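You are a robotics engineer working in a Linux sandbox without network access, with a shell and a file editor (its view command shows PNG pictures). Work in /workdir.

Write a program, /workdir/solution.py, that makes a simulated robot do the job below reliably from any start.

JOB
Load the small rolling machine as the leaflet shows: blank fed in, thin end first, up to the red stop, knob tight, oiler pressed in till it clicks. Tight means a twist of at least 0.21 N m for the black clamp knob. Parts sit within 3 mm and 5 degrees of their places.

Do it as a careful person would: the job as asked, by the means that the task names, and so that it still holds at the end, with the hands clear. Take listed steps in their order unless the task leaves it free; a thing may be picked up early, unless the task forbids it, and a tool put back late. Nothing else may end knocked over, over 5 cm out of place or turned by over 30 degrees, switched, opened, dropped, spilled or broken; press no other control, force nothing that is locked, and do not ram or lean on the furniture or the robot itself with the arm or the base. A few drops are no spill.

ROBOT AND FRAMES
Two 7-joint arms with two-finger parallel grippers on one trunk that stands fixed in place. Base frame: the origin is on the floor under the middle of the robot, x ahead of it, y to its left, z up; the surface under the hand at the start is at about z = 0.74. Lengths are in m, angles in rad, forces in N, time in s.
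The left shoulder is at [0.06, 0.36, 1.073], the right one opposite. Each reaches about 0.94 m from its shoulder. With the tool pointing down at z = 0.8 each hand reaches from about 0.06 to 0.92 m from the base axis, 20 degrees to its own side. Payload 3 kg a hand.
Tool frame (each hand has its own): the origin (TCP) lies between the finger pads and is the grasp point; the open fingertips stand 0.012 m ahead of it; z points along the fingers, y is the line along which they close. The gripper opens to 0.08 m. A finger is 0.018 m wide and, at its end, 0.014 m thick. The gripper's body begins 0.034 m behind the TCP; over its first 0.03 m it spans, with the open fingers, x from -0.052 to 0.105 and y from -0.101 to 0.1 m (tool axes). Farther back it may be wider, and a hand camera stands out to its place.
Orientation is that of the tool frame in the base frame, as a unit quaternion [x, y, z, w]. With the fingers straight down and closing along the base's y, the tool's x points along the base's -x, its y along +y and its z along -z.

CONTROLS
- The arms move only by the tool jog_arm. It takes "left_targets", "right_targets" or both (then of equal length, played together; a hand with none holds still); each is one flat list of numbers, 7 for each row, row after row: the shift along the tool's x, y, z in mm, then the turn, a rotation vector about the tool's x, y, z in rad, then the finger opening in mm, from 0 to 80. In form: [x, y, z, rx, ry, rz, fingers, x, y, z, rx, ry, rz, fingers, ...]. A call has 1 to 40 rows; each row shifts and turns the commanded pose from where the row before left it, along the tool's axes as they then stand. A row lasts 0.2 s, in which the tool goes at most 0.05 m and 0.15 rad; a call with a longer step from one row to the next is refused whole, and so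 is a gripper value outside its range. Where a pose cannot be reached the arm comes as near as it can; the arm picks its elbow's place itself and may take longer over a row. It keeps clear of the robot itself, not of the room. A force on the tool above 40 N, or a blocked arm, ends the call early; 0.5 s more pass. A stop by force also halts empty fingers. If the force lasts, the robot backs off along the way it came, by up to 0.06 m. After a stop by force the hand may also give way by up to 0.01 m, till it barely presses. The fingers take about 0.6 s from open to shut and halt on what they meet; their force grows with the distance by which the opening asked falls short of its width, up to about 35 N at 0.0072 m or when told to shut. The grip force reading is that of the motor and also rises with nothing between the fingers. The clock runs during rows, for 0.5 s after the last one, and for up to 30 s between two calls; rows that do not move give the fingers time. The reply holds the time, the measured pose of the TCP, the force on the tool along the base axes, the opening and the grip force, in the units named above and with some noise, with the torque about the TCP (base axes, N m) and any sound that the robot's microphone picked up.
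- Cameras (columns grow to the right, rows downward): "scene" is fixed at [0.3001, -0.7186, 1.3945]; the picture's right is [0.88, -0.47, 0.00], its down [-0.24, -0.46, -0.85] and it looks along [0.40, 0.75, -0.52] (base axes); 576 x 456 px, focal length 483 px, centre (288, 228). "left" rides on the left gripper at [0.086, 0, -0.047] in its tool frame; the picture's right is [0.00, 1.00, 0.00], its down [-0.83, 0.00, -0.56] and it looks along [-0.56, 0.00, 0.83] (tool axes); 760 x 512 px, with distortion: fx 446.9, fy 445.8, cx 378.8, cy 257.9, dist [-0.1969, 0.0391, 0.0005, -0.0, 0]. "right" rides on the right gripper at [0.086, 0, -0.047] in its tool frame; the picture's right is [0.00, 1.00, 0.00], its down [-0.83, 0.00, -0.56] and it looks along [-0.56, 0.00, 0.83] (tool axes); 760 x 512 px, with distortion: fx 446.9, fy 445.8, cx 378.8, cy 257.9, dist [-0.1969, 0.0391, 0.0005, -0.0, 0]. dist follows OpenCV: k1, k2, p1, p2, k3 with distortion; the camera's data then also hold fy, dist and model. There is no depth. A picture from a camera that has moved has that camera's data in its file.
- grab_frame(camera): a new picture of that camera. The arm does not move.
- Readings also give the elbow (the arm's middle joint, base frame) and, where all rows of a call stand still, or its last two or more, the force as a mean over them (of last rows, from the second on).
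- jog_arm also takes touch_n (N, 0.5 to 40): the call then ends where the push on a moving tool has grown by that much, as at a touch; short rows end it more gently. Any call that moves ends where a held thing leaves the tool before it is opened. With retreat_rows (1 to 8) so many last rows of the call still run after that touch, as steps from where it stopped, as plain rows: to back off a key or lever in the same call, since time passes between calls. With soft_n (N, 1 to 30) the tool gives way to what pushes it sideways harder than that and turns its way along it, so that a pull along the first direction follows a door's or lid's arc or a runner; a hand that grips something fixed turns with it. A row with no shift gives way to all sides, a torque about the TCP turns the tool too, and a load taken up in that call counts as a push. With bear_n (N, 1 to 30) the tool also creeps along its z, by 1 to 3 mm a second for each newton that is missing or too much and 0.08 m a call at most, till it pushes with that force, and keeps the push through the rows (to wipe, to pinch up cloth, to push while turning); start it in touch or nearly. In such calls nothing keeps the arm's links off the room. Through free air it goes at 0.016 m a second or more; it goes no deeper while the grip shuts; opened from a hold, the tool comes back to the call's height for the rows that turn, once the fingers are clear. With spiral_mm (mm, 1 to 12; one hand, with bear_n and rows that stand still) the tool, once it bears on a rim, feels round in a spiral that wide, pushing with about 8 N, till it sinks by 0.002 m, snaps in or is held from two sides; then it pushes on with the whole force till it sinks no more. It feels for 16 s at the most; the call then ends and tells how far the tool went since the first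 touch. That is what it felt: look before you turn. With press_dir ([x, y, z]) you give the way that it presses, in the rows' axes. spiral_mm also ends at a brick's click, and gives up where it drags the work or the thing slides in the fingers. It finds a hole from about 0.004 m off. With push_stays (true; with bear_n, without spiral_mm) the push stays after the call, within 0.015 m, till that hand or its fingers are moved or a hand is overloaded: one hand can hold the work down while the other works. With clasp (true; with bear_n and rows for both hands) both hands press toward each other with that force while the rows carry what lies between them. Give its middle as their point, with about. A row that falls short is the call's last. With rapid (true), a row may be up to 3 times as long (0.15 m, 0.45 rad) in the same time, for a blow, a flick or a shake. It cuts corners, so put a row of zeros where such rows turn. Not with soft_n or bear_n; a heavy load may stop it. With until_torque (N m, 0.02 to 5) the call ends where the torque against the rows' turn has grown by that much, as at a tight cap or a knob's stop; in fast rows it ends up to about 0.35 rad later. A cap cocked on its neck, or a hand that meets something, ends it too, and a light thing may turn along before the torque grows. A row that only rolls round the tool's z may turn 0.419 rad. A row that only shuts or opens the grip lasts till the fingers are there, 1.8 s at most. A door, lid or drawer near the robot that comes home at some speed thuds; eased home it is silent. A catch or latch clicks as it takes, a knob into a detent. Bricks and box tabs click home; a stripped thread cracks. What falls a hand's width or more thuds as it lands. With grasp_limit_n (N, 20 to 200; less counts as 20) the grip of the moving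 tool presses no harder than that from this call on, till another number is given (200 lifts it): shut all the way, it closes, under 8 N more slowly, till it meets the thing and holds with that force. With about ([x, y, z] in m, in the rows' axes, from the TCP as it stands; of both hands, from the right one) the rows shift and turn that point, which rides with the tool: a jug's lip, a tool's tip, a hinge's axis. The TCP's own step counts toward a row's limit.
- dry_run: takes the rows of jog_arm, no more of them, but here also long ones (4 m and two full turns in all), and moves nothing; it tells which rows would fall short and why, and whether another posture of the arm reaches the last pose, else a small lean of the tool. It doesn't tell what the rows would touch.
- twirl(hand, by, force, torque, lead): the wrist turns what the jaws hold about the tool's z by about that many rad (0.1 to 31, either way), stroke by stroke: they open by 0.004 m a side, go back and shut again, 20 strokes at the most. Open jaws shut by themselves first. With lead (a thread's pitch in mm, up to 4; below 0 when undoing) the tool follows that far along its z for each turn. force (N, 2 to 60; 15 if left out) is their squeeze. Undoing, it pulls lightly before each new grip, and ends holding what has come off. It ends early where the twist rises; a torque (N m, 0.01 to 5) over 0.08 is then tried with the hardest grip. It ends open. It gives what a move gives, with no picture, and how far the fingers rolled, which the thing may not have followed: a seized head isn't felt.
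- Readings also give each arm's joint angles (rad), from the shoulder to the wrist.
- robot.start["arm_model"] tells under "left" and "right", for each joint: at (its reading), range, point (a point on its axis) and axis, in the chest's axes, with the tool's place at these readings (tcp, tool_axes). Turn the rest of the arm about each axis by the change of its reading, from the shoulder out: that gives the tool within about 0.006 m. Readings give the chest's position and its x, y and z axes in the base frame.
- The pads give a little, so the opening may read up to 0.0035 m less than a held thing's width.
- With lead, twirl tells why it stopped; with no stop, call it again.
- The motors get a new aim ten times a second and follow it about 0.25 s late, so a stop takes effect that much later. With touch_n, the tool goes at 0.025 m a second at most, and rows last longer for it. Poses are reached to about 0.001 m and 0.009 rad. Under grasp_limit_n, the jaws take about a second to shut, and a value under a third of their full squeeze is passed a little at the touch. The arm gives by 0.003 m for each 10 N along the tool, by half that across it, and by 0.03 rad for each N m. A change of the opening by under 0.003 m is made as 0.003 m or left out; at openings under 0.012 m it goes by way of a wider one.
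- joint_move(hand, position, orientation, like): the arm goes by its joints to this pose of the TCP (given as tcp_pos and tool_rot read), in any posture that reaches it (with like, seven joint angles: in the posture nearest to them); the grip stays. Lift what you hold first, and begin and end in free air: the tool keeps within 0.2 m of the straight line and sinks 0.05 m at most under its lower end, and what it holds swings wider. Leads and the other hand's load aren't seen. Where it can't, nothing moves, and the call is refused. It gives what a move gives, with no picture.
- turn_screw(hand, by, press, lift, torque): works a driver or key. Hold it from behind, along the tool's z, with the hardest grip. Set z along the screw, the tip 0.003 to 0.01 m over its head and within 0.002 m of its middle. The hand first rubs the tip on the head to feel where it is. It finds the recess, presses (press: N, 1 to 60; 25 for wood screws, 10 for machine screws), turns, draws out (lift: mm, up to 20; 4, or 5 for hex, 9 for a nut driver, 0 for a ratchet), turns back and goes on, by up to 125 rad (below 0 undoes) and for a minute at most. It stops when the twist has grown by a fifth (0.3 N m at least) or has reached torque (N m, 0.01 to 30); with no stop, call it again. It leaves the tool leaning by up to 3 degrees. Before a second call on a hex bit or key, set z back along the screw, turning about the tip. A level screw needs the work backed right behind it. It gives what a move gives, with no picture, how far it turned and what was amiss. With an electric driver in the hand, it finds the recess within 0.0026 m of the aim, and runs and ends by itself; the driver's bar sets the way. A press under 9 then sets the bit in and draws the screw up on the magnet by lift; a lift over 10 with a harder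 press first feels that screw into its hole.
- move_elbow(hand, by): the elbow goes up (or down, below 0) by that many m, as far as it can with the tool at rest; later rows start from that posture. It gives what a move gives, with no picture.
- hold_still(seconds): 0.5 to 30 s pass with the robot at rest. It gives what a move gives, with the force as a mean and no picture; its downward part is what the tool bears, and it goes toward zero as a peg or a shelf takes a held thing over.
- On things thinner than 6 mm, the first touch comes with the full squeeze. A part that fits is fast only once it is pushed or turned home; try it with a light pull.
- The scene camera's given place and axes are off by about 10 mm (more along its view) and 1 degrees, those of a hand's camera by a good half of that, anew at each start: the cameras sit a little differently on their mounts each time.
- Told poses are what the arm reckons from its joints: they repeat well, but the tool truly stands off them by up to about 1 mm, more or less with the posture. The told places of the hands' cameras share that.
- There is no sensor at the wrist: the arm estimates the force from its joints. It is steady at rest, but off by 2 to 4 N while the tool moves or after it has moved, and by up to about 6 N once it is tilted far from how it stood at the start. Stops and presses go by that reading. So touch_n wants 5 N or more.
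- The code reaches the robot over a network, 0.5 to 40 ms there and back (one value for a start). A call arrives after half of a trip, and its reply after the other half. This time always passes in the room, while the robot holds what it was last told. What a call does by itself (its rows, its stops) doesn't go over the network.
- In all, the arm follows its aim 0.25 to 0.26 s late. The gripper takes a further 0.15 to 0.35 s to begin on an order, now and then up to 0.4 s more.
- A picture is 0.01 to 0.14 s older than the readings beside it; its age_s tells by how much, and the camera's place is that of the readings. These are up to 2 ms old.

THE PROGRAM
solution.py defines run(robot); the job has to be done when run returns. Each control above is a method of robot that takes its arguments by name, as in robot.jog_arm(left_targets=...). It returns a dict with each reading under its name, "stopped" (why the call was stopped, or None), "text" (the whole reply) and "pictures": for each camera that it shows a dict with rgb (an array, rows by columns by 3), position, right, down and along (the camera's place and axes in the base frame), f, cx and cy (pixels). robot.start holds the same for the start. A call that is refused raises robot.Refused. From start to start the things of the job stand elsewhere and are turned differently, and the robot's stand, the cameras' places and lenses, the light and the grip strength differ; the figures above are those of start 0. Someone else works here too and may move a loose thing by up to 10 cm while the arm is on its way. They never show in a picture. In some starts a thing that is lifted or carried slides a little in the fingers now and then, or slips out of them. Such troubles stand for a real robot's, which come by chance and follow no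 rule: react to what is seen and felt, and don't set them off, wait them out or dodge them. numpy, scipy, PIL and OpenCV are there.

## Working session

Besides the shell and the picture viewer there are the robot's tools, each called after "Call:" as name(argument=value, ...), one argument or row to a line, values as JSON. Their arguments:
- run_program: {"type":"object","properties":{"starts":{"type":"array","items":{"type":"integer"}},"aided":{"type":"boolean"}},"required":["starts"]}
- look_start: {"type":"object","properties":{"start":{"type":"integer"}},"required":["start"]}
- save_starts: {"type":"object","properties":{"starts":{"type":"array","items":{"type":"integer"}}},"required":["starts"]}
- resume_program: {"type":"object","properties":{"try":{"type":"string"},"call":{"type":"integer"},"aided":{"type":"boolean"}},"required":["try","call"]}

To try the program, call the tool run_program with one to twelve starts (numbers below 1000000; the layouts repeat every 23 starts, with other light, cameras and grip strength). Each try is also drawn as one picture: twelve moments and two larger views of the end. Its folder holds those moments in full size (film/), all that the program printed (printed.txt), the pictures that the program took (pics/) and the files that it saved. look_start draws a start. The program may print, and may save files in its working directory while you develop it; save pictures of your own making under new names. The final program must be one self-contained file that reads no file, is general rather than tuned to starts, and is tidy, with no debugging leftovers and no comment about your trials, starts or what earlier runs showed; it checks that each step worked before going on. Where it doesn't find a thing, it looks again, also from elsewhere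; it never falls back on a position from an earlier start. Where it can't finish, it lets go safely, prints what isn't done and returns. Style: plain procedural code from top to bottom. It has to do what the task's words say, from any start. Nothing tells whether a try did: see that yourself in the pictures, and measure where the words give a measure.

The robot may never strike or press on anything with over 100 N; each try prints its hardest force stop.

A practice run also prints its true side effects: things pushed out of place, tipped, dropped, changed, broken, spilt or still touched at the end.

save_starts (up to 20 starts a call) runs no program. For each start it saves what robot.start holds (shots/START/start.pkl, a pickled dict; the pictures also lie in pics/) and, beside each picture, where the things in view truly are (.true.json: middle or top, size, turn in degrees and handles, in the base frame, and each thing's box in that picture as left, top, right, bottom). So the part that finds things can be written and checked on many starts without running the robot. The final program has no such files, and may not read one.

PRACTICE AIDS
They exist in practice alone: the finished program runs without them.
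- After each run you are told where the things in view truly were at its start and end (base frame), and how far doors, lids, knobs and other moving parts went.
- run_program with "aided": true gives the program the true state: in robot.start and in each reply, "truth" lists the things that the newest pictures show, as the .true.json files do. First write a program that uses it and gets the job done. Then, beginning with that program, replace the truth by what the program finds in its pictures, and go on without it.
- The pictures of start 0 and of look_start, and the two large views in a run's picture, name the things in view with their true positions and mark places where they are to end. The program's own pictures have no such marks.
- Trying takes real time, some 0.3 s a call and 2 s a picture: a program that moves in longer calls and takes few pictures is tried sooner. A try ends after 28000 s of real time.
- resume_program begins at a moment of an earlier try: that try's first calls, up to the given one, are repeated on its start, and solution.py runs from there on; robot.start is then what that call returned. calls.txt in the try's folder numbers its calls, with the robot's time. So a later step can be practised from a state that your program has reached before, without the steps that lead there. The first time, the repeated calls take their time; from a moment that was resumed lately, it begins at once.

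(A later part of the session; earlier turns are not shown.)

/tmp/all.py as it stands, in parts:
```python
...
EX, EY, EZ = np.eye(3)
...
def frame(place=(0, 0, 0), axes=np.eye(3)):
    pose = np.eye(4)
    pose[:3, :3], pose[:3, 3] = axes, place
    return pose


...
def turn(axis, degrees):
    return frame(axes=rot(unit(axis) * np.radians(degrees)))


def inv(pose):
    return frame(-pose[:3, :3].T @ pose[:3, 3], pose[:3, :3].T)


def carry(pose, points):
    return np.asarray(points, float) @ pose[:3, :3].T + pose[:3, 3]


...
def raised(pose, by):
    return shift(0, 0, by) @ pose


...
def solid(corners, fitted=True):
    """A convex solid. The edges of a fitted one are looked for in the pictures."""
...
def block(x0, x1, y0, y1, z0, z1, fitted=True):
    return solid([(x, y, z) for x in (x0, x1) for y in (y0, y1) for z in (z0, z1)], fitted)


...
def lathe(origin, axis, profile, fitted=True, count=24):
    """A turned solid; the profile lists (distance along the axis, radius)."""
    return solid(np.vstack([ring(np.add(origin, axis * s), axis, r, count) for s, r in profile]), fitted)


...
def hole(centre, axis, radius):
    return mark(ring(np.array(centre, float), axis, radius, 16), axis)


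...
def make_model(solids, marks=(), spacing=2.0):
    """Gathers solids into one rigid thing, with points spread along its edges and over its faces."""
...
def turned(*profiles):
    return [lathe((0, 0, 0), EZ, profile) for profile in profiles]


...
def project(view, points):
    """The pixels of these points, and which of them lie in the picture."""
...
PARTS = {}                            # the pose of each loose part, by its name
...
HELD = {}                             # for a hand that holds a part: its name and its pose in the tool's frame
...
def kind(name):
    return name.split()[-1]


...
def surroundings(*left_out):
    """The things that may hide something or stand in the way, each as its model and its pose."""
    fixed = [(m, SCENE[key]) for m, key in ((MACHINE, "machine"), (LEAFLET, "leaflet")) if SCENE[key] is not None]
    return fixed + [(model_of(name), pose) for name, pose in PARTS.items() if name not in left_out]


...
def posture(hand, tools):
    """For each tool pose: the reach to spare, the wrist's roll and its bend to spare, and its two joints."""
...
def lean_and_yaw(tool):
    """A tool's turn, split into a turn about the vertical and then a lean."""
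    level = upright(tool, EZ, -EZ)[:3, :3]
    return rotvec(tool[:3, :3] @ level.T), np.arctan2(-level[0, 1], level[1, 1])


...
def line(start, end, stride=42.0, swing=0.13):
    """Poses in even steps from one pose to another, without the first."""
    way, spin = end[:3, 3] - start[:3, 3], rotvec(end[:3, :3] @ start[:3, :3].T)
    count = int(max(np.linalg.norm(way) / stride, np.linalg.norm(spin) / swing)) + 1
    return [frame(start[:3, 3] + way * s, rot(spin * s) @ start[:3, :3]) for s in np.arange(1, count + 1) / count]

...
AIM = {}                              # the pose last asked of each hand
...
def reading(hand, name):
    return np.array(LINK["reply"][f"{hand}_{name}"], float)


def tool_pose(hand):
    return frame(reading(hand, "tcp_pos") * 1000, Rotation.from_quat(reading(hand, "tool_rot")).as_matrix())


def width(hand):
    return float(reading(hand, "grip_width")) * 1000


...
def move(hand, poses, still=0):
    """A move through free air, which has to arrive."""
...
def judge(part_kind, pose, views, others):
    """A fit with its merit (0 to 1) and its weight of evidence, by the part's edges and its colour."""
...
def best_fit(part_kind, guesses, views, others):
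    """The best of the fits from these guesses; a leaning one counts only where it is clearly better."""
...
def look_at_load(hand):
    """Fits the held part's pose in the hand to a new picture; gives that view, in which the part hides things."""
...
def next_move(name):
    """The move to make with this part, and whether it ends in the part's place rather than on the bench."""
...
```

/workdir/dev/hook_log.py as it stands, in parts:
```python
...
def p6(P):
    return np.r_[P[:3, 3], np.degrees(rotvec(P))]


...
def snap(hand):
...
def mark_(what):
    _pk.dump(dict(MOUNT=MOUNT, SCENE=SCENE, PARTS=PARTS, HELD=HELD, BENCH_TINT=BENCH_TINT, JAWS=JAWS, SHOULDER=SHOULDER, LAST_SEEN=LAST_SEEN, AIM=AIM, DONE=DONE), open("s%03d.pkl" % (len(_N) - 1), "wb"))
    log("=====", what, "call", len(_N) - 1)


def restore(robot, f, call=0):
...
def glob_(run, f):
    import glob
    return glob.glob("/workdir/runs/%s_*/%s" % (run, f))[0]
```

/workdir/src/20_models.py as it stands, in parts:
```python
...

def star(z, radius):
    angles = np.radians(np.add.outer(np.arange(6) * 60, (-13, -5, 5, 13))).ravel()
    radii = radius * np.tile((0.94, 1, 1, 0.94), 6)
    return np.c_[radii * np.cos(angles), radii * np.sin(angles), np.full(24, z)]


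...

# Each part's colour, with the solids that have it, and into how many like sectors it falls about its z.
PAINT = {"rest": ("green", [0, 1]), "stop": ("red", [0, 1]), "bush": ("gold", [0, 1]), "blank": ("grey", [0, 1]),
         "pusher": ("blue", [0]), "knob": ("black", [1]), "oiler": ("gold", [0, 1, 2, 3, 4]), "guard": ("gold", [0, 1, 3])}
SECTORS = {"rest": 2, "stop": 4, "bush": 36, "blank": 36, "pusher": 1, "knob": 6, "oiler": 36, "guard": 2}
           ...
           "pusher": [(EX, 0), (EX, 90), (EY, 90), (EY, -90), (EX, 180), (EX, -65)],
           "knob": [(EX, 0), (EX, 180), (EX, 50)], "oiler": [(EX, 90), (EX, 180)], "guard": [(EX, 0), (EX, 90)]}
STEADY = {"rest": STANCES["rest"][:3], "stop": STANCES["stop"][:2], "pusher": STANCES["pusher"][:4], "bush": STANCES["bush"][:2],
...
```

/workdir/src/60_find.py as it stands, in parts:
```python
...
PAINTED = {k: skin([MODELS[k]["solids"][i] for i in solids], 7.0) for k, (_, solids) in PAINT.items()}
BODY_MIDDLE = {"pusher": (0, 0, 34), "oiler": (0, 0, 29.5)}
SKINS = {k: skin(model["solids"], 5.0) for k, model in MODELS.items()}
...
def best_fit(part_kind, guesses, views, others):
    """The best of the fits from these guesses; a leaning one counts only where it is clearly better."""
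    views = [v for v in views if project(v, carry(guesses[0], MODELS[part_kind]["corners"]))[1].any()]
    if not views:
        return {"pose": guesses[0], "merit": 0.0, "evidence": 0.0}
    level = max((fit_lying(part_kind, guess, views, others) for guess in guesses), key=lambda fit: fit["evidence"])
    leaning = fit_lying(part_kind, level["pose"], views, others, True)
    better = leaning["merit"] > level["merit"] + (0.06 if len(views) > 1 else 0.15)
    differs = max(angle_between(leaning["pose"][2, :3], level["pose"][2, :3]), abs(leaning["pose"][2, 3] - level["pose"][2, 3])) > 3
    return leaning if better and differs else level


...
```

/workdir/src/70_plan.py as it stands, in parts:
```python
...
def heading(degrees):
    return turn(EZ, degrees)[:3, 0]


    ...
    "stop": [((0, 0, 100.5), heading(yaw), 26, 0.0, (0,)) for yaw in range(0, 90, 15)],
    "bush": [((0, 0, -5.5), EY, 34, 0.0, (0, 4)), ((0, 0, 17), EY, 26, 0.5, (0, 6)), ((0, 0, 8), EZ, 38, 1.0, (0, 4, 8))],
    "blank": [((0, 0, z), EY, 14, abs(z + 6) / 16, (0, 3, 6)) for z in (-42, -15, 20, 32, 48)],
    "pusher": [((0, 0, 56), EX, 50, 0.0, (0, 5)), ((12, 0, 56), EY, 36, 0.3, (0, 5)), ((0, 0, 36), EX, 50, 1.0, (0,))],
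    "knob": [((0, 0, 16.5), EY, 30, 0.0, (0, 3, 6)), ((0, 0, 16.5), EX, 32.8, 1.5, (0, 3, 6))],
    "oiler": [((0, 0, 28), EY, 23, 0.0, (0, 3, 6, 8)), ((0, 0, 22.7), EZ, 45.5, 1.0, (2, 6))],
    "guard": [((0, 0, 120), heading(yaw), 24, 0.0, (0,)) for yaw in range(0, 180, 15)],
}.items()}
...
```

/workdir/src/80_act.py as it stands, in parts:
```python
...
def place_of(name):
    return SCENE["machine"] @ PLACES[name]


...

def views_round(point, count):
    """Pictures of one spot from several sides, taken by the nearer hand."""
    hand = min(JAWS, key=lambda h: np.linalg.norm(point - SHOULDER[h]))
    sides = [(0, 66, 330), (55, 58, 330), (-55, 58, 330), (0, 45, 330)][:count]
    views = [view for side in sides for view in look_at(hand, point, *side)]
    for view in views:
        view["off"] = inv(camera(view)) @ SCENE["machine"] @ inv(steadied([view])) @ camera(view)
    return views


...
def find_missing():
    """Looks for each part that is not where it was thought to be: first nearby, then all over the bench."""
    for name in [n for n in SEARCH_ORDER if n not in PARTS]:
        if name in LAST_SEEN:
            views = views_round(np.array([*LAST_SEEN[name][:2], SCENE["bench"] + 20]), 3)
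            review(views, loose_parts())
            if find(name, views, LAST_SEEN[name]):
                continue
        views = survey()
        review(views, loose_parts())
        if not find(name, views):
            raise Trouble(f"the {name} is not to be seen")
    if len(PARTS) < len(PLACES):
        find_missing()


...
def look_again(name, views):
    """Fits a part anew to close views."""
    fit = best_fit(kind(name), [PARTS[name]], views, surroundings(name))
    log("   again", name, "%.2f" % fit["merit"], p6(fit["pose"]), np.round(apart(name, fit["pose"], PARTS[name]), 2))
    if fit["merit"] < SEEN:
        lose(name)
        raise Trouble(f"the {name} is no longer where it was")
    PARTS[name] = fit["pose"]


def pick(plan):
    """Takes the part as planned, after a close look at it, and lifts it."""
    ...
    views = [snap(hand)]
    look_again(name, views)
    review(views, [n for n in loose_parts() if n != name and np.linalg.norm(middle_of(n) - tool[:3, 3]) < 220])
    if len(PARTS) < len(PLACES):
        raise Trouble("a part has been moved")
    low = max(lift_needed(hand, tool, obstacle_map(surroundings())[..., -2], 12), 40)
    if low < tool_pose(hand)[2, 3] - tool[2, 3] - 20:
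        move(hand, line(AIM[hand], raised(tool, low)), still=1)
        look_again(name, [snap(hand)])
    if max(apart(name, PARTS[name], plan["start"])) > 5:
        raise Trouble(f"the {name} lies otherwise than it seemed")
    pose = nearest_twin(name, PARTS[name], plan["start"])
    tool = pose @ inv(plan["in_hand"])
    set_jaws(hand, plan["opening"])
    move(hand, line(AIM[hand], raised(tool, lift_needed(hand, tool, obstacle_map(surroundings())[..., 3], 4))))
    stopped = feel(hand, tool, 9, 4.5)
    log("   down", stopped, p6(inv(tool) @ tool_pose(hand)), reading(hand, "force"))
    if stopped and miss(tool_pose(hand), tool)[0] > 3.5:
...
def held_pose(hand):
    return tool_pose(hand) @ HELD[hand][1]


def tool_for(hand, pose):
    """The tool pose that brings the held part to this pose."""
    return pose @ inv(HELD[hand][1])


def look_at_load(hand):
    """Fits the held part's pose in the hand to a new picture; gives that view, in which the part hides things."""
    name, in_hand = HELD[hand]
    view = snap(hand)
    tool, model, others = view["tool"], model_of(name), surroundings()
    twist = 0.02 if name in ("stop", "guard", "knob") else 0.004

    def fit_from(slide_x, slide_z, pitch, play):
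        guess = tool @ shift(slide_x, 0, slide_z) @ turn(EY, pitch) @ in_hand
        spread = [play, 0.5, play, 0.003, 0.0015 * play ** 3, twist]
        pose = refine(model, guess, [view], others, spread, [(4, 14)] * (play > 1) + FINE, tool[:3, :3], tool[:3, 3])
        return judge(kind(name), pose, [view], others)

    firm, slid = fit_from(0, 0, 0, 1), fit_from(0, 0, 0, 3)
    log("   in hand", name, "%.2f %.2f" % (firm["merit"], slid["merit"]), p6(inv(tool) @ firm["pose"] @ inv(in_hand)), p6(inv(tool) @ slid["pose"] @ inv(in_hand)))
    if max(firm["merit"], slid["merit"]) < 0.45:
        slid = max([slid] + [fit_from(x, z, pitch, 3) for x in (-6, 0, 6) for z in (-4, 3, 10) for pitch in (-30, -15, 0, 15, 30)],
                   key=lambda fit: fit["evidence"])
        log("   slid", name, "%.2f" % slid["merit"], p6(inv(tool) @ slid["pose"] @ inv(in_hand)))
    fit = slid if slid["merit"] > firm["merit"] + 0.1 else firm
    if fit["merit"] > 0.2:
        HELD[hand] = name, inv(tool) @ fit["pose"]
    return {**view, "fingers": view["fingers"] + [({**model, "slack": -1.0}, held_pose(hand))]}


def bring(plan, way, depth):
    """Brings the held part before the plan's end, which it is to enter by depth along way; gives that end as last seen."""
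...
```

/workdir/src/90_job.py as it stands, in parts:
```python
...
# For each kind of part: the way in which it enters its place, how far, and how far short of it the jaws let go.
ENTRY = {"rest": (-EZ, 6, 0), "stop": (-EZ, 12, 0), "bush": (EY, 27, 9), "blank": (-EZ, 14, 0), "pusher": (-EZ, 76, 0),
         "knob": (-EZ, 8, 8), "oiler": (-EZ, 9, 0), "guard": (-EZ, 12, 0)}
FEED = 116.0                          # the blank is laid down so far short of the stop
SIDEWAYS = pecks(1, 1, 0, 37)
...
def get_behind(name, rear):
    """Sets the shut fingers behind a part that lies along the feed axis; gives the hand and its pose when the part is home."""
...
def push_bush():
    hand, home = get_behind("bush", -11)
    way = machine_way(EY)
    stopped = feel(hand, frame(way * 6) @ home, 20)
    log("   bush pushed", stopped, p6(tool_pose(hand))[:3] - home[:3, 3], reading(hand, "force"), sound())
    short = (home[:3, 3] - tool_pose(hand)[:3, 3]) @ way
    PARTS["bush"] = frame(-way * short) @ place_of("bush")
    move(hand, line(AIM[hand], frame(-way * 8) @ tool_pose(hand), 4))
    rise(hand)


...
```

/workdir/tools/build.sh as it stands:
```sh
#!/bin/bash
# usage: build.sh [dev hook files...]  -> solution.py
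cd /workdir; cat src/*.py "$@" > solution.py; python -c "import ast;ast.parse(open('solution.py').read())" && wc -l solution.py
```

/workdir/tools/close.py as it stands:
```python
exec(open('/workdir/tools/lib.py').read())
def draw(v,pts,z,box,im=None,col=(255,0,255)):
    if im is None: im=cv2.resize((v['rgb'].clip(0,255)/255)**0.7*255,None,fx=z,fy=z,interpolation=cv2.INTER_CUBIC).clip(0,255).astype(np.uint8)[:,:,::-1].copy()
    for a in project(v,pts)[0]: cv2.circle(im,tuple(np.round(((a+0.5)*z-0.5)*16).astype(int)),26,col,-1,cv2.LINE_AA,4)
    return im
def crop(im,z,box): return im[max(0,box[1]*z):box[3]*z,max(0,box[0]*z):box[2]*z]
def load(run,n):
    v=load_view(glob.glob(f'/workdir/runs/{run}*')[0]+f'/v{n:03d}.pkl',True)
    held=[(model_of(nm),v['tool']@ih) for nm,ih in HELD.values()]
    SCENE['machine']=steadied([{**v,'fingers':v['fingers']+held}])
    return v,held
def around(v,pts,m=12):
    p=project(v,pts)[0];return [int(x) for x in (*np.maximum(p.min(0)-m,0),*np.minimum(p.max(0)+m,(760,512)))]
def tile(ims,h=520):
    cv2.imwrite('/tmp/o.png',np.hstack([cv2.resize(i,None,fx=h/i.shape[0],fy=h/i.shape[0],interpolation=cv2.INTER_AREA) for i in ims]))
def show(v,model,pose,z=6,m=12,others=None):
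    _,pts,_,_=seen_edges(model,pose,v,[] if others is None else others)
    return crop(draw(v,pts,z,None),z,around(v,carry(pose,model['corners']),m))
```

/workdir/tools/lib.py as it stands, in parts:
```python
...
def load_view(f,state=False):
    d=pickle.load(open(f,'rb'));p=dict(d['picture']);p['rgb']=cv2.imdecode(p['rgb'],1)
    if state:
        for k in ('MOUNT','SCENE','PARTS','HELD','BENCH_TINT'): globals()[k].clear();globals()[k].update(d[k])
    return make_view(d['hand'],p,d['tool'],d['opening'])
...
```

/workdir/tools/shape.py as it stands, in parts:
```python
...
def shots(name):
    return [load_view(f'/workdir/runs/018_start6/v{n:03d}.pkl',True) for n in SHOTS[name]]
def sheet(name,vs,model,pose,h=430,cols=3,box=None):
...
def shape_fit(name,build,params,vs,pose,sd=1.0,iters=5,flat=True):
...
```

View /tmp/o.png

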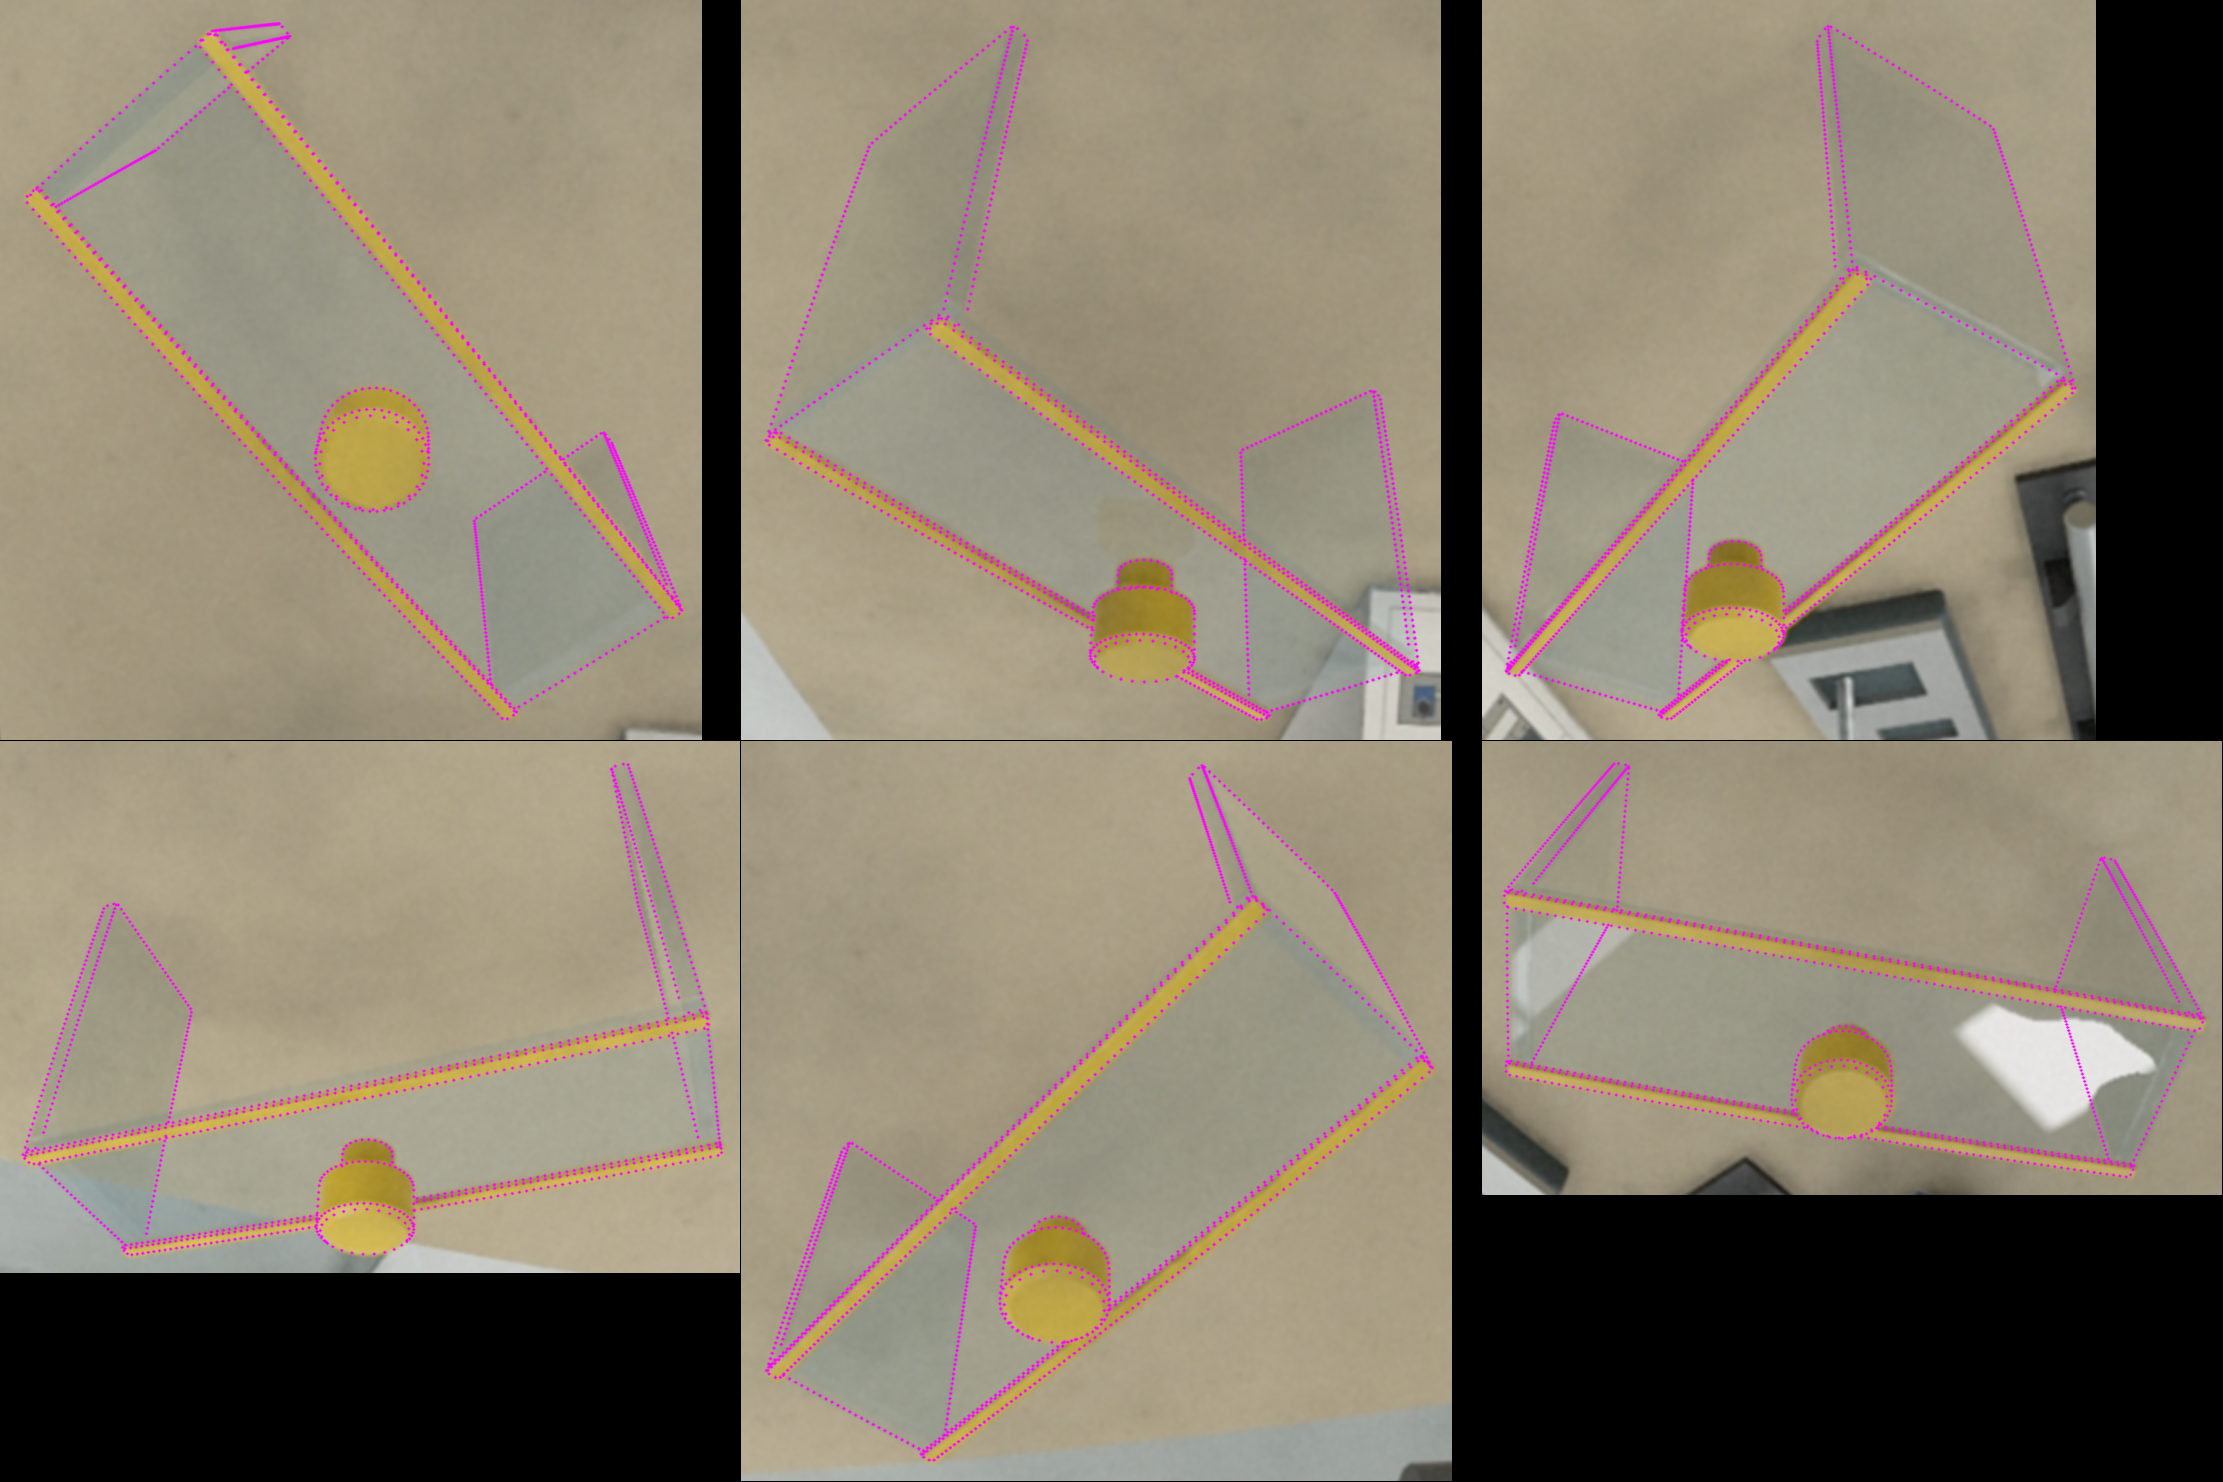

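View /tmp/o2.png

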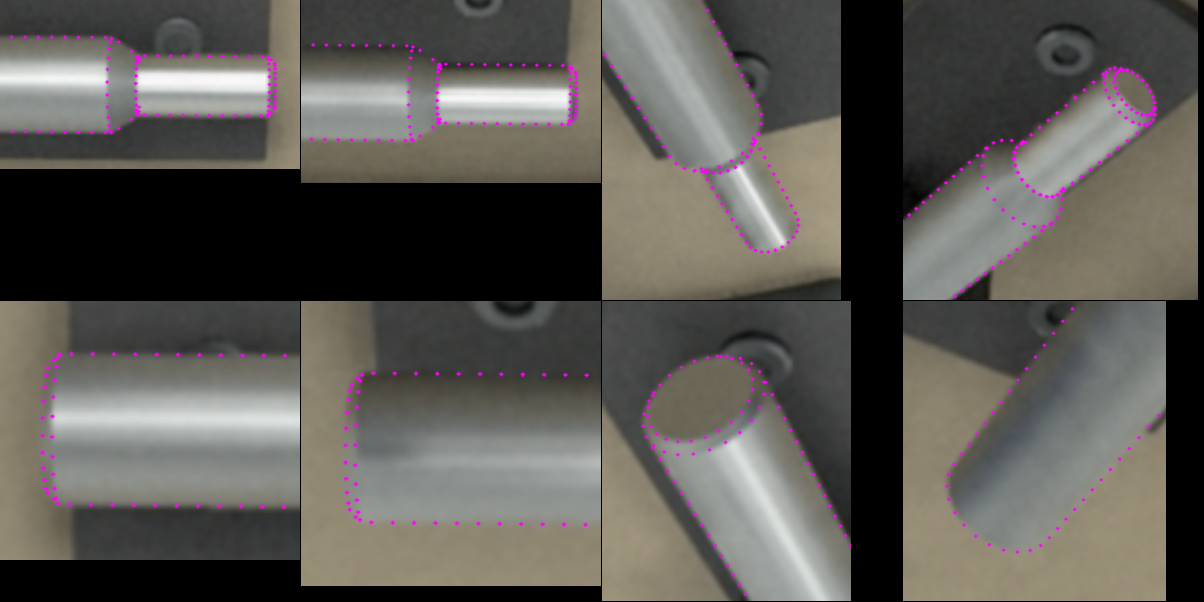

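```bash
cd /workdir && cat > /tmp/a.py <<'E'
exec(open('/workdir/tools/shape.py').read())
def guard(l,y,z,r,z0,rn,z1,z2,rk,z3,r3,xo,xi,w,h,c):
    return make_model([lathe((0,s*y,z),EX,[(-l,r),(l,r)],count=12) for s in(-1,1)]+turned([(z0,rn),(z1,rn)],[(z1,rn),(z2,rk),(z3,rk),(126,r3)])
      +[{**p,'clear':True} for p in [solid([(s*x,b*ww,zz) for b in(-1,1) for x,ww,zz in((xi+c,w-c,0),(xo-c,w-c,0),(xi,w,c),(xo,w,c),(xi,w,h),(xo,w,h))]) for s in(-1,1)]+[block(-xo,xo,-w,w,h-4,h,False)]])
vs=shots('guard');p=best_fit('guard',[PARTS['guard']],vs,[])['pose']
m,p=shape_fit('guard',guard,dict(l=89,y=26.2,z=103,r=1.7,z0=102.5,rn=6.5,z1=110,z2=113,rk=12,z3=124.5,r3=10.7,xo=89,xi=84,w=28,h=102,c=1),vs,p,iters=7)
ims=[]
for k,pt in ((2,(89,0,100)),(2,(-89,0,100)),(4,(0,0,110)),(1,(89,0,10)),(3,(89,0,10)),(3,(-89,0,10))):
    ims.append(sheet('guard',[vs[k]],m,p,h=600,cols=1,box=np.array([(x,y,z) for x in(-12,12) for y in(-28,28) for z in(-12,12)])+pt))
cv2.imwrite('/tmp/o.png',np.vstack([np.hstack(ims[:3]),np.hstack(ims[3:])]))
E
python3 /tmp/a.py
```

```text
guard l=89.22(0.12) y=26.06(0.03) z=104.63(0.11) r=2.03(0.02) z0=103.49(0.31) rn=6.73(0.20) z1=110.43(0.35) z2=113.53(0.23) rk=11.77(0.13) z3=124.50(1.00) r3=12.06(0.07) xo=89.22(0.08) xi=84.27(0.09) w=27.47(0.07) h=103.35(0.19) c=1.79(0.39) | res 0.17 support 0.61 [ 775.56 -489.53  738.24    0.03    0.13   38.94] offs 0.20
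```

View /tmp/o.png

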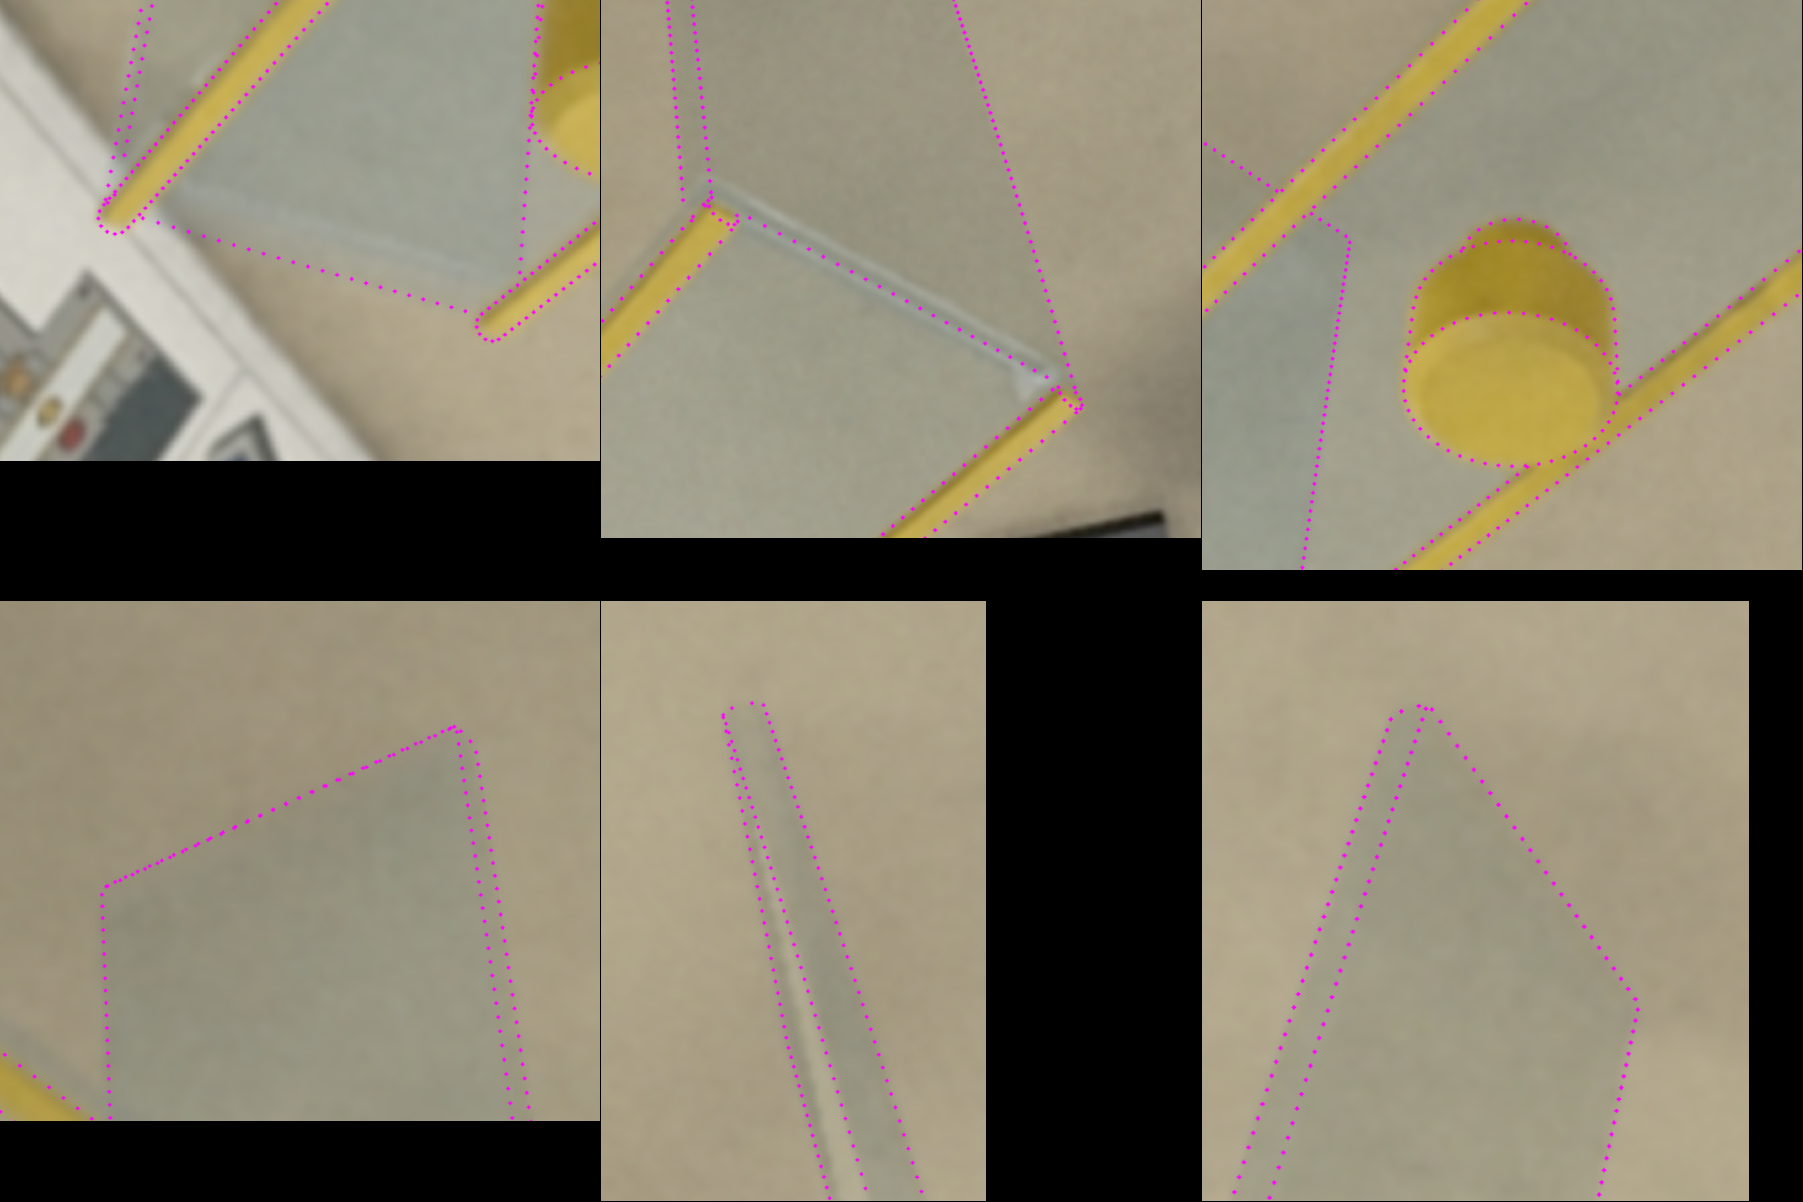

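```bash
cd /workdir && python3 - <<'E'
p='src/20_models.py';s=open(p).read()
a=s.index('def star(z, radius)');b=s.index("# Each part's colour")
s=s[:a]+'''def footed(outline, half, chamfer):
    """A prism along y whose foot is chamfered; the outline lists (x, z), and x = 0 is a cut through the part."""
    foot = [(x - np.sign(x) * chamfer, side * (half - chamfer), 0) for x, z in outline if z == 0 for side in (-1, 1)]
    return solid(foot + [(x, side * half, max(z, chamfer)) for x, z in outline for side in (-1, 1)])


def lobes(profile):
    """A grip with six lobes, as three pairs; the profile lists (height, mean radius)."""
    angles = np.array([-38, -30, -15, -7.5, 0, 7.5, 15, 30, 38])
    bulge = np.where(np.abs(angles) > 30, 0.85, 1 + 0.077 * np.cos(np.radians(6 * angles)))
    return [solid([turn(EZ, a + pair + side)[:3, 0] * radius * b + EZ * z
                   for z, radius in profile for a, b in zip(angles, bulge) for side in (0, 180)]) for pair in (0, 60, 120)]


MODELS = {
    "rest": make_model([footed([(0, 0), (s * 20, 0), (s * 20, 57), (s * 13.3, 57), (0, 43.9)], 11.95, 1.3) for s in (-1, 1)]),
    "stop": make_model([footed([(-9.8, 0), (9.8, 0), (9.8, 88), (-9.8, 88)], 9.8, 2)]
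                       + turned([(88, 9), (92, 13), (109.9, 13), (112, 11.1)])),
    "bush": make_model(turned([(-12, 16.9), (0, 16.9)], [(0, 13), (24.7, 13), (26.2, 11.5)]), [hole((0, 0, -12), -EZ, 11.5)]),
    "blank": make_model(turned([(-150, 6), (-149, 7.05), (126.1, 7.05), (130, 4.4)], [(130, 4.4), (149.1, 4.4), (150, 3.5)])),
    "pusher": make_model([footed([(-25.1, 0), (25.1, 0), (25.1, 68), (-25.1, 68)], 18.05, 1.3),
                          lathe((-11, 0, 54), EY, [(18, 7), (31.1, 7), (34.8, 5.1)])], [hole((12, 0, 68), EZ, 4.8)]),
    "knob": make_model(turned([(0, 8.5), (10, 8.5)]) + lobes([(10, 15.85), (20.8, 15.85), (24, 13.1)])),
    "oiler": make_model(turned([(0, 2.9), (0.8, 3.7), (9.1, 3.7)], [(9.1, 8), (14.2, 8)], [(14.2, 8), (17.1, 12), (20.2, 12)],
                               [(20.2, 11.85), (40.3, 11.85)], [(40.3, 12), (43.4, 12), (46, 4)])),
    "guard": make_model([lathe((0, y, 103), EX, [(-89.1, 2), (89.1, 2)], count=12) for y in (-26, 26)]
                        + turned([(102, 6.7), (109, 6.7)], [(109, 6.7), (112, 11.9), (124.3, 12), (126, 10.5)])
                        + [{**pane, "clear": True} for pane in (block(-89.1, -84.1, -27.6, 27.6, 0, 102),
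                                                                block(84.1, 89.1, -27.6, 27.6, 0, 102),
                                                                block(-89, 89, -27.6, 27.6, 98, 102, False))]),
}

'''+s[b:]
s=s.replace('"knob": ("black", [1])','"knob": ("black", [1, 2, 3])')
s=s.replace('"knob": [(EX, 0), (EX, 180), (EX, 50)]','"knob": [(EX, 0), (EX, 180), (EX, 52)]')
open(p,'w').write(s)

p='src/70_plan.py';s=open(p).read()
s=s.replace('''"knob": [((0, 0, 16.5), EY, 30, 0.0, (0, 3, 6)), ((0, 0, 16.5), EX, 32.8, 1.5, (0, 3, 6))],''','''"knob": [((0, 0, 17), heading(yaw), 33, 0.0, (0, 3, 6)) for yaw in (0, 15, 30, 45)],''')
s=s.replace('''((0, 0, -5.5), EY, 34, 0.0, (0, 4))''','''((0, 0, -6), EY, 34, 0.0, (0, 4))''').replace("((0, 0, 8), EZ, 38","((0, 0, 7), EZ, 38")
s=s.replace('''((0, 0, 28), EY, 23, 0.0, (0, 3, 6, 8)), ((0, 0, 22.7), EZ, 45.5, 1.0, (2, 6))''','''((0, 0, 30), EY, 24, 0.0, (0, 3, 6, 8)), ((0, 0, 23), EZ, 46, 1.0, (2, 6))''')
s=s.replace("((0, 0, 120), heading(yaw), 24","((0, 0, 119), heading(yaw), 24")
open(p,'w').write(s)

p='src/60_find.py';s=open(p).read()
s=s.replace('''project(v, carry(guesses[0], MODELS[part_kind]["corners"]))[1].any()''','''project(v, carry(guesses[0], SKINS[part_kind]))[1].any()''')
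s=s.replace('"oiler": (0, 0, 29.5)','"oiler": (0, 0, 30)')
open(p,'w').write(s)

p='src/90_job.py';s=open(p).read()
s=s.replace('"bush": (EY, 27, 9)','"bush": (EY, 26, 8)').replace("FEED = 116.0","FEED = 120.0").replace('get_behind("bush", -11)','get_behind("bush", -12)')
open(p,'w').write(s)
E
cat > /tmp/a.py <<'E'
exec(open('/workdir/tools/close.py').read())
def log(*a): print(*a)
for run,ns in (('015',(14,15,19,20,23,24,28,29)),('017',(17,18,22,23,24))):
    for n in ns:
        v=load_view(glob.glob(f'/workdir/runs/{run}*')[0]+f'/v{n:03d}.pkl',True)
        if not HELD: continue
        hand=v['hand'];snap=lambda h:v;tool_pose=lambda h:v['tool']
        print(n,end='');look_at_load(hand);print('      ->',HELD[hand][1][:3,3])
E
python3 /tmp/a.py
```

```text
14   in hand front rest 0.74 0.75 [ 1.29 -0.61 -0.9  -0.08  0.02  0.05] [ 1.24 -0.61 -0.91 -0.08  0.22  0.05]
      -> [ 9.15 -0.54 44.38]
15   in hand front rest 0.48 0.71 [ 0.11  0.05  1.24 -0.    0.01 -0.07] [-0.63 -0.01  1.06 -0.03  2.44 -0.01]
      -> [ 9.33 -0.53 44.52]
19   in hand rear rest 0.69 0.71 [-0.25 -0.53 -0.64 -0.05  0.02  0.01] [-0.42 -0.52 -0.57 -0.05  0.56 -0.01]
      -> [ 8.06 -0.48 44.94]
20   in hand rear rest 0.66 0.75 [ 0.9  -0.09 -0.08 -0.03  0.04 -0.05] [ 0.59 -0.11  0.03 -0.04  0.74 -0.  ]
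      -> [ 8.54 -0.55 44.91]
23   in hand stop 0.81 0.81 [-0.43 -0.    0.63  0.16 -0.01 -0.14] [-0.47 -0.01  0.66  0.15 -0.03 -0.14]
      -> [17.23 -0.31 99.01]
24   in hand stop 0.61 0.62 [ 1.16  0.19 -0.5   0.03 -0.   -0.15] [ 1.63  0.23 -0.86  0.03 -0.25 -0.12]
      -> [16.92 -0.39 99.37]
28   in hand bush 0.59 0.65 [-1.25 -0.33  0.68  0.   -0.    0.01] [-1.88 -0.37  1.09  0.   -0.61 -0.01]
      -> [-7.15 -0.33  6.52]
29   in hand bush 0.58 0.64 [-0.45  0.17 -0.29 -0.   -0.   -0.  ] [-0.58  0.13 -0.11 -0.   -1.86 -0.01]
      -> [-7.25 -0.23  6.26]
17   in hand pusher 0.82 0.82 [-1.2   0.26  0.01  0.02  0.01 -0.02] [-1.28  0.25  0.09  0.02  0.13 -0.02]
      -> [11.63  0.24 56.4 ]
18   in hand pusher 0.81 0.81 [-0.27 -0.11  0.2  -0.    0.01 -0.01] [-0.3  -0.11  0.24 -0.    0.08 -0.02]
      -> [11.53  0.14 56.42]
22   in hand knob 0.61 0.66 [ 0.03 -0.39  0.85 -0.    0.01 -0.42] [-0.13 -0.4   1.05 -0.01  0.56 -0.43]
      -> [ 0.33 -0.4  17.2 ]
23   in hand knob 0.61 0.64 [-0.69 -0.2   0.47  0.01  0.01 -0.21] [-1.04 -0.18  0.79 -0.    0.41 -0.29]
      -> [ 0.58 -0.43 16.71]
24   in hand knob 0.44 0.47 [-0.13 -0.06  0.45  0.   -0.   -0.18] [-0.93 -0.09  1.17 -0.    0.43 -0.13]
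      -> [ 3.05 -0.32 14.56]
```

```bash
cd /workdir && python3 - <<'E'
p='src/80_act.py';s=open(p).read()
a=s.index("    firm, slid = fit_from");b=s.index("    if fit[\"merit\"] > 0.2:")
s=s[:a]+'''    firm = fit_from(0, 0, 0, 1)
    slid = max((fit_from(-0.85 * far, 0.5 * far, pitch, 3) for far in (-3, 0, 3) for pitch in (-5, 0, 5)), key=lambda f: f["evidence"])
    log("   in hand", name, "%.2f %.2f" % (firm["merit"], slid["merit"]), p6(inv(tool) @ firm["pose"] @ inv(in_hand)), p6(inv(tool) @ slid["pose"] @ inv(in_hand)))
    if max(firm["merit"], slid["merit"]) < 0.45:
        slid = max([slid] + [fit_from(x, z, pitch, 3) for x in (-6, 0, 6) for z in (-4, 3, 10) for pitch in (-30, -15, 0, 15, 30)],
                   key=lambda f: f["evidence"])
        log("   slid", name, "%.2f" % slid["merit"], p6(inv(tool) @ slid["pose"] @ inv(in_hand)))
    fit = slid if slid["merit"] > firm["merit"] + 0.08 else firm
'''+s[b:]
s=s.replace('''    fit = best_fit(kind(name), [PARTS[name]], views, surroundings(name))
    log("   again"''','''    fit = best_fit(kind(name), [PARTS[name]], views, surroundings(name))
    fit = judge(kind(name), fit["pose"], views[-1:], surroundings(name))
    log("   again"''')
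s=s.replace('''"""Fits a part anew to close views."""''','''"""Fits a part anew to close views, the last of which has to bear it out."""''')
s=s.replace("look_again(name, [snap(hand)])\n    if max(apart","look_again(name, views + [snap(hand)])\n    if max(apart")
s=s.replace("sides = [(0, 66, 330), (55, 58, 330), (-55, 58, 330), (0, 45, 330)][:count]","sides = [(0, 78, 330), (55, 58, 330), (0, 45, 330), (-55, 58, 330)]")
s=s.replace("def views_round(point, count):","def views_round(point):").replace("+ 20]), 3)","+ 20]))")
open(p,'w').write(s)
E
cat > dev/hook_b.py <<'E'


def run(robot):
    restore(robot, glob_("017", "s169.pkl"), 169)
    plan, direct = next_move("knob")
    pick(plan)
    hand = plan["hand"]
    goal = bring(plan, -EZ, 0)
    mark_("knob ready")
    def tell(tag):
        log(tag, p6(inv(place_of("knob")) @ held_pose(hand)), "aim-z %.1f" % (AIM[hand] - tool_pose(hand))[2, 3], reading(hand, "force"), reading(hand, "torque"), width(hand))
    tell("ready")
    log(lean_and_yaw(tool_pose(hand)), posture(hand, tool_pose(hand)[None])["roll"])
    for d in (2, 1, 0, -1, -2, -3, -4, -5):
        move(hand, [tool_for(hand, raised(goal, d))], still=2)
        tell(d)
        if reading(hand, "force")[2] > 5: break
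    for k in range(4):
        c = frame(held_pose(hand)[:3, 3])
        c = frame(AIM[hand][:3, 3])
        move(hand, line(AIM[hand], c @ turn(EZ, -30) @ inv(c) @ AIM[hand]), still=2)
        tell("turn")
    for k in range(5):
        move(hand, [raised(AIM[hand], 1.5)], still=2)
        tell("pull")
        if reading(hand, "force")[2] < -6: break
E
tools/build.sh dev/hook_log.py dev/hook_b.py
```

```text
1855 solution.py
```

Call:
resume_program(
  try="runs/017_start6",
  call=169,
)

```text
start 6: the program ran to its end; ended at 358 s after 28 calls; force stops 0; side effects: clamp knob is still touched; picture: runs/019_start6/film.png
truly, at the start (base frame, m): green vee rest middle [0.573, -0.009, 0.769], turned 11.0 degrees; green vee rest middle [0.534, 0.13, 0.769], turned -75.0 degrees; red depth stop middle [0.571, 0.181, 0.796], turned -93.0 degrees; bronze guide bush middle [0.597, -0.141, 0.756], turned -30.0 degrees; short steel blank middle [0.685, -0.22, 0.766], turned -90.0 degrees; blue pusher block middle [0.611, -0.401, 0.774], turned 21.0 degrees; clear die guard middle [0.775, -0.489, 0.803], turned -51.0 degrees; black clamp knob middle [0.574, -0.246, 0.752], turned 99.0 degrees; brass drip oiler middle [0.576, -0.314, 0.752], turned 73.0 degrees
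truly, at the end (base frame, m): green vee rest middle [0.785, -0.101, 0.785], turned 90.0 degrees; green vee rest middle [0.785, -0.197, 0.785], turned -90.0 degrees; red depth stop middle [0.785, 0.088, 0.812], turned -89.0 degrees; bronze guide bush middle [0.785, -0.013, 0.81], turned -90.0 degrees; short steel blank middle [0.785, -0.072, 0.81], turned -90.0 degrees; blue pusher block middle [0.796, -0.249, 0.79], turned -90.0 degrees; clear die guard middle [0.775, -0.489, 0.803], turned -51.0 degrees; black clamp knob middle [0.808, -0.258, 0.843], turned -29.0 degrees; brass drip oiler middle [0.576, -0.314, 0.752], turned 73.0 degrees; leaflet middle [1.072, -0.199, 0.873], turned -97.0 degrees
```

```bash
cd /workdir && tools/lg 019 "" 200
```

```text
 318.8 #169 plan knob right direct 2.6 detour inf
 324.5 #171 again knob 0.65 [574.18 -246.04 741.03 -0.01 -0. 8.96] [0.36 1.31]
 324.5 #171 review oiler 0.58 [0.5 0.3]
 326.4 #173 again knob 0.63 [574.32 -246.06 740.44 -0.02 0. 9.06] [0.6 0.11]
 329.5 #176 down None [-0.02 -0.09 0.14 0.09 0.04 0.06] [0. 0.5 0.2]
 330.9 #177 grip 32.5 33 39.5 [0. 0.5 0.2]
 335.8 #180 in hand knob 0.68 0.68 [-0.01 -0.07 -0.23 -0.01 0.01 -0.07] [-0.12 -0.07 -0.04 -0.02 0.73 0.01]
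 335.8 #180 machine [0.06 -0.54 0.87] [-0. 0.01 0.01]
 335.8 #180 off [42.87 0.22]
 337.8 #182 in hand knob 0.69 0.69 [-0.09 0.04 -0.2 -0.01 0.01 0.1] [-0.3 0.05 0.05 -0.03 0.68 0.1]
 337.8 #182 machine [0.07 -0.73 0.96] [-0. 0.03 -0.]
 337.8 #182 off [0.2 0.22]
 337.8 #182 ===== knob ready call 182
 337.8 #182 ready [0.25 -0.75 13.04 0.29 0.09 120.1] aim-z 0.0 [-0.6 -0.2 -0.5] [0.12 -0.09 0.02] 32.5
 337.8 #182 (array([0., 0., 0.]), np.float64(0.7903514109637857)) [7.44]
 339.3 #183 2 [0.25 -1.45 11.14 0.29 0.09 120.1] aim-z -0.2 [0.4 -1. -0.9] [0.15 0.06 0.05] 32.5
 340.4 #184 1 [0.05 -0.95 9.84 0.29 0.09 120.1] aim-z 0.1 [0.7 -0.2 0.7] [0.13 0.09 -0.01] 32.5
 341.5 #185 0 [-0.05 -0.45 8.54 0.29 0.09 120.1] aim-z 0.4 [1.1 1.4 0.4] [0.07 0.16 -0.03] 32.5
 342.6 #186 -1 [-0.05 -0.45 8.54 0.29 0.09 120.1] aim-z -0.6 [1.1 0. 3.] [0.09 0.17 -0.02] 32.5
 343.8 #187 -2 [-0.05 -0.45 8.54 0.29 0.09 120.1] aim-z -0.6 [0.6 1.1 4.8] [0.1 0.2 -0.05] 32.5
 344.9 #188 -3 [-0.03 -0.41 8.54 0.31 -0.11 120.1] aim-z -0.6 [-1.2 0.9 8.2] [0.09 0.19 -0.06] 32.5
 346.8 #189 turn [-0.04 -0.23 8.34 0.13 -0.31 89.99] aim-z -0.4 [-1.9 1.3 8.2] [0.12 0.12 0.06] 32.5
 348.7 #190 turn [-0.04 -0.08 8.24 0.12 -0.29 60.] aim-z -0.3 [-2.8 1.8 6.5] [0.08 0. 0.01] 32.5
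 350.6 #191 turn [0.04 0.07 8.24 0.11 -0.28 30.25] aim-z -0.3 [-2.4 1.3 6.3] [0.16 0.08 0.06] 32.5
 352.5 #192 turn [0.23 0.13 8.14 0.04 -0.37 0.09] aim-z -0.2 [-3.2 3.2 5.8] [0.02 -0.01 0.] 32.5
 353.6 #193 pull [0.23 0.13 8.14 0.04 -0.37 0.09] aim-z 0.6 [-2.5 3.4 4.2] [0.02 0. 0.01] 32.5
 354.8 #194 pull [0.23 0.13 8.14 0.04 -0.37 0.09] aim-z 0.6 [-0.9 3.7 0.9] [0.04 -0.05 0.] 32.5
 355.9 #195 pull [0.23 0.13 8.14 0.04 -0.37 0.09] aim-z 0.6 [-0.1 3.9 -0.7] [0.02 -0.08 0.01] 32.5
 357.0 #196 pull [0.19 0.12 8.14 0.01 -0.21 0.09] aim-z 0.6 [1.7 3.9 -4.] [0.05 -0.1 0.01] 32.5
 358.1 #197 pull [0.19 0.12 8.14 0.01 -0.21 0.09] aim-z 0.6 [2.4 4.1 -5.7] [0.04 -0.11 0.] 32.5
```

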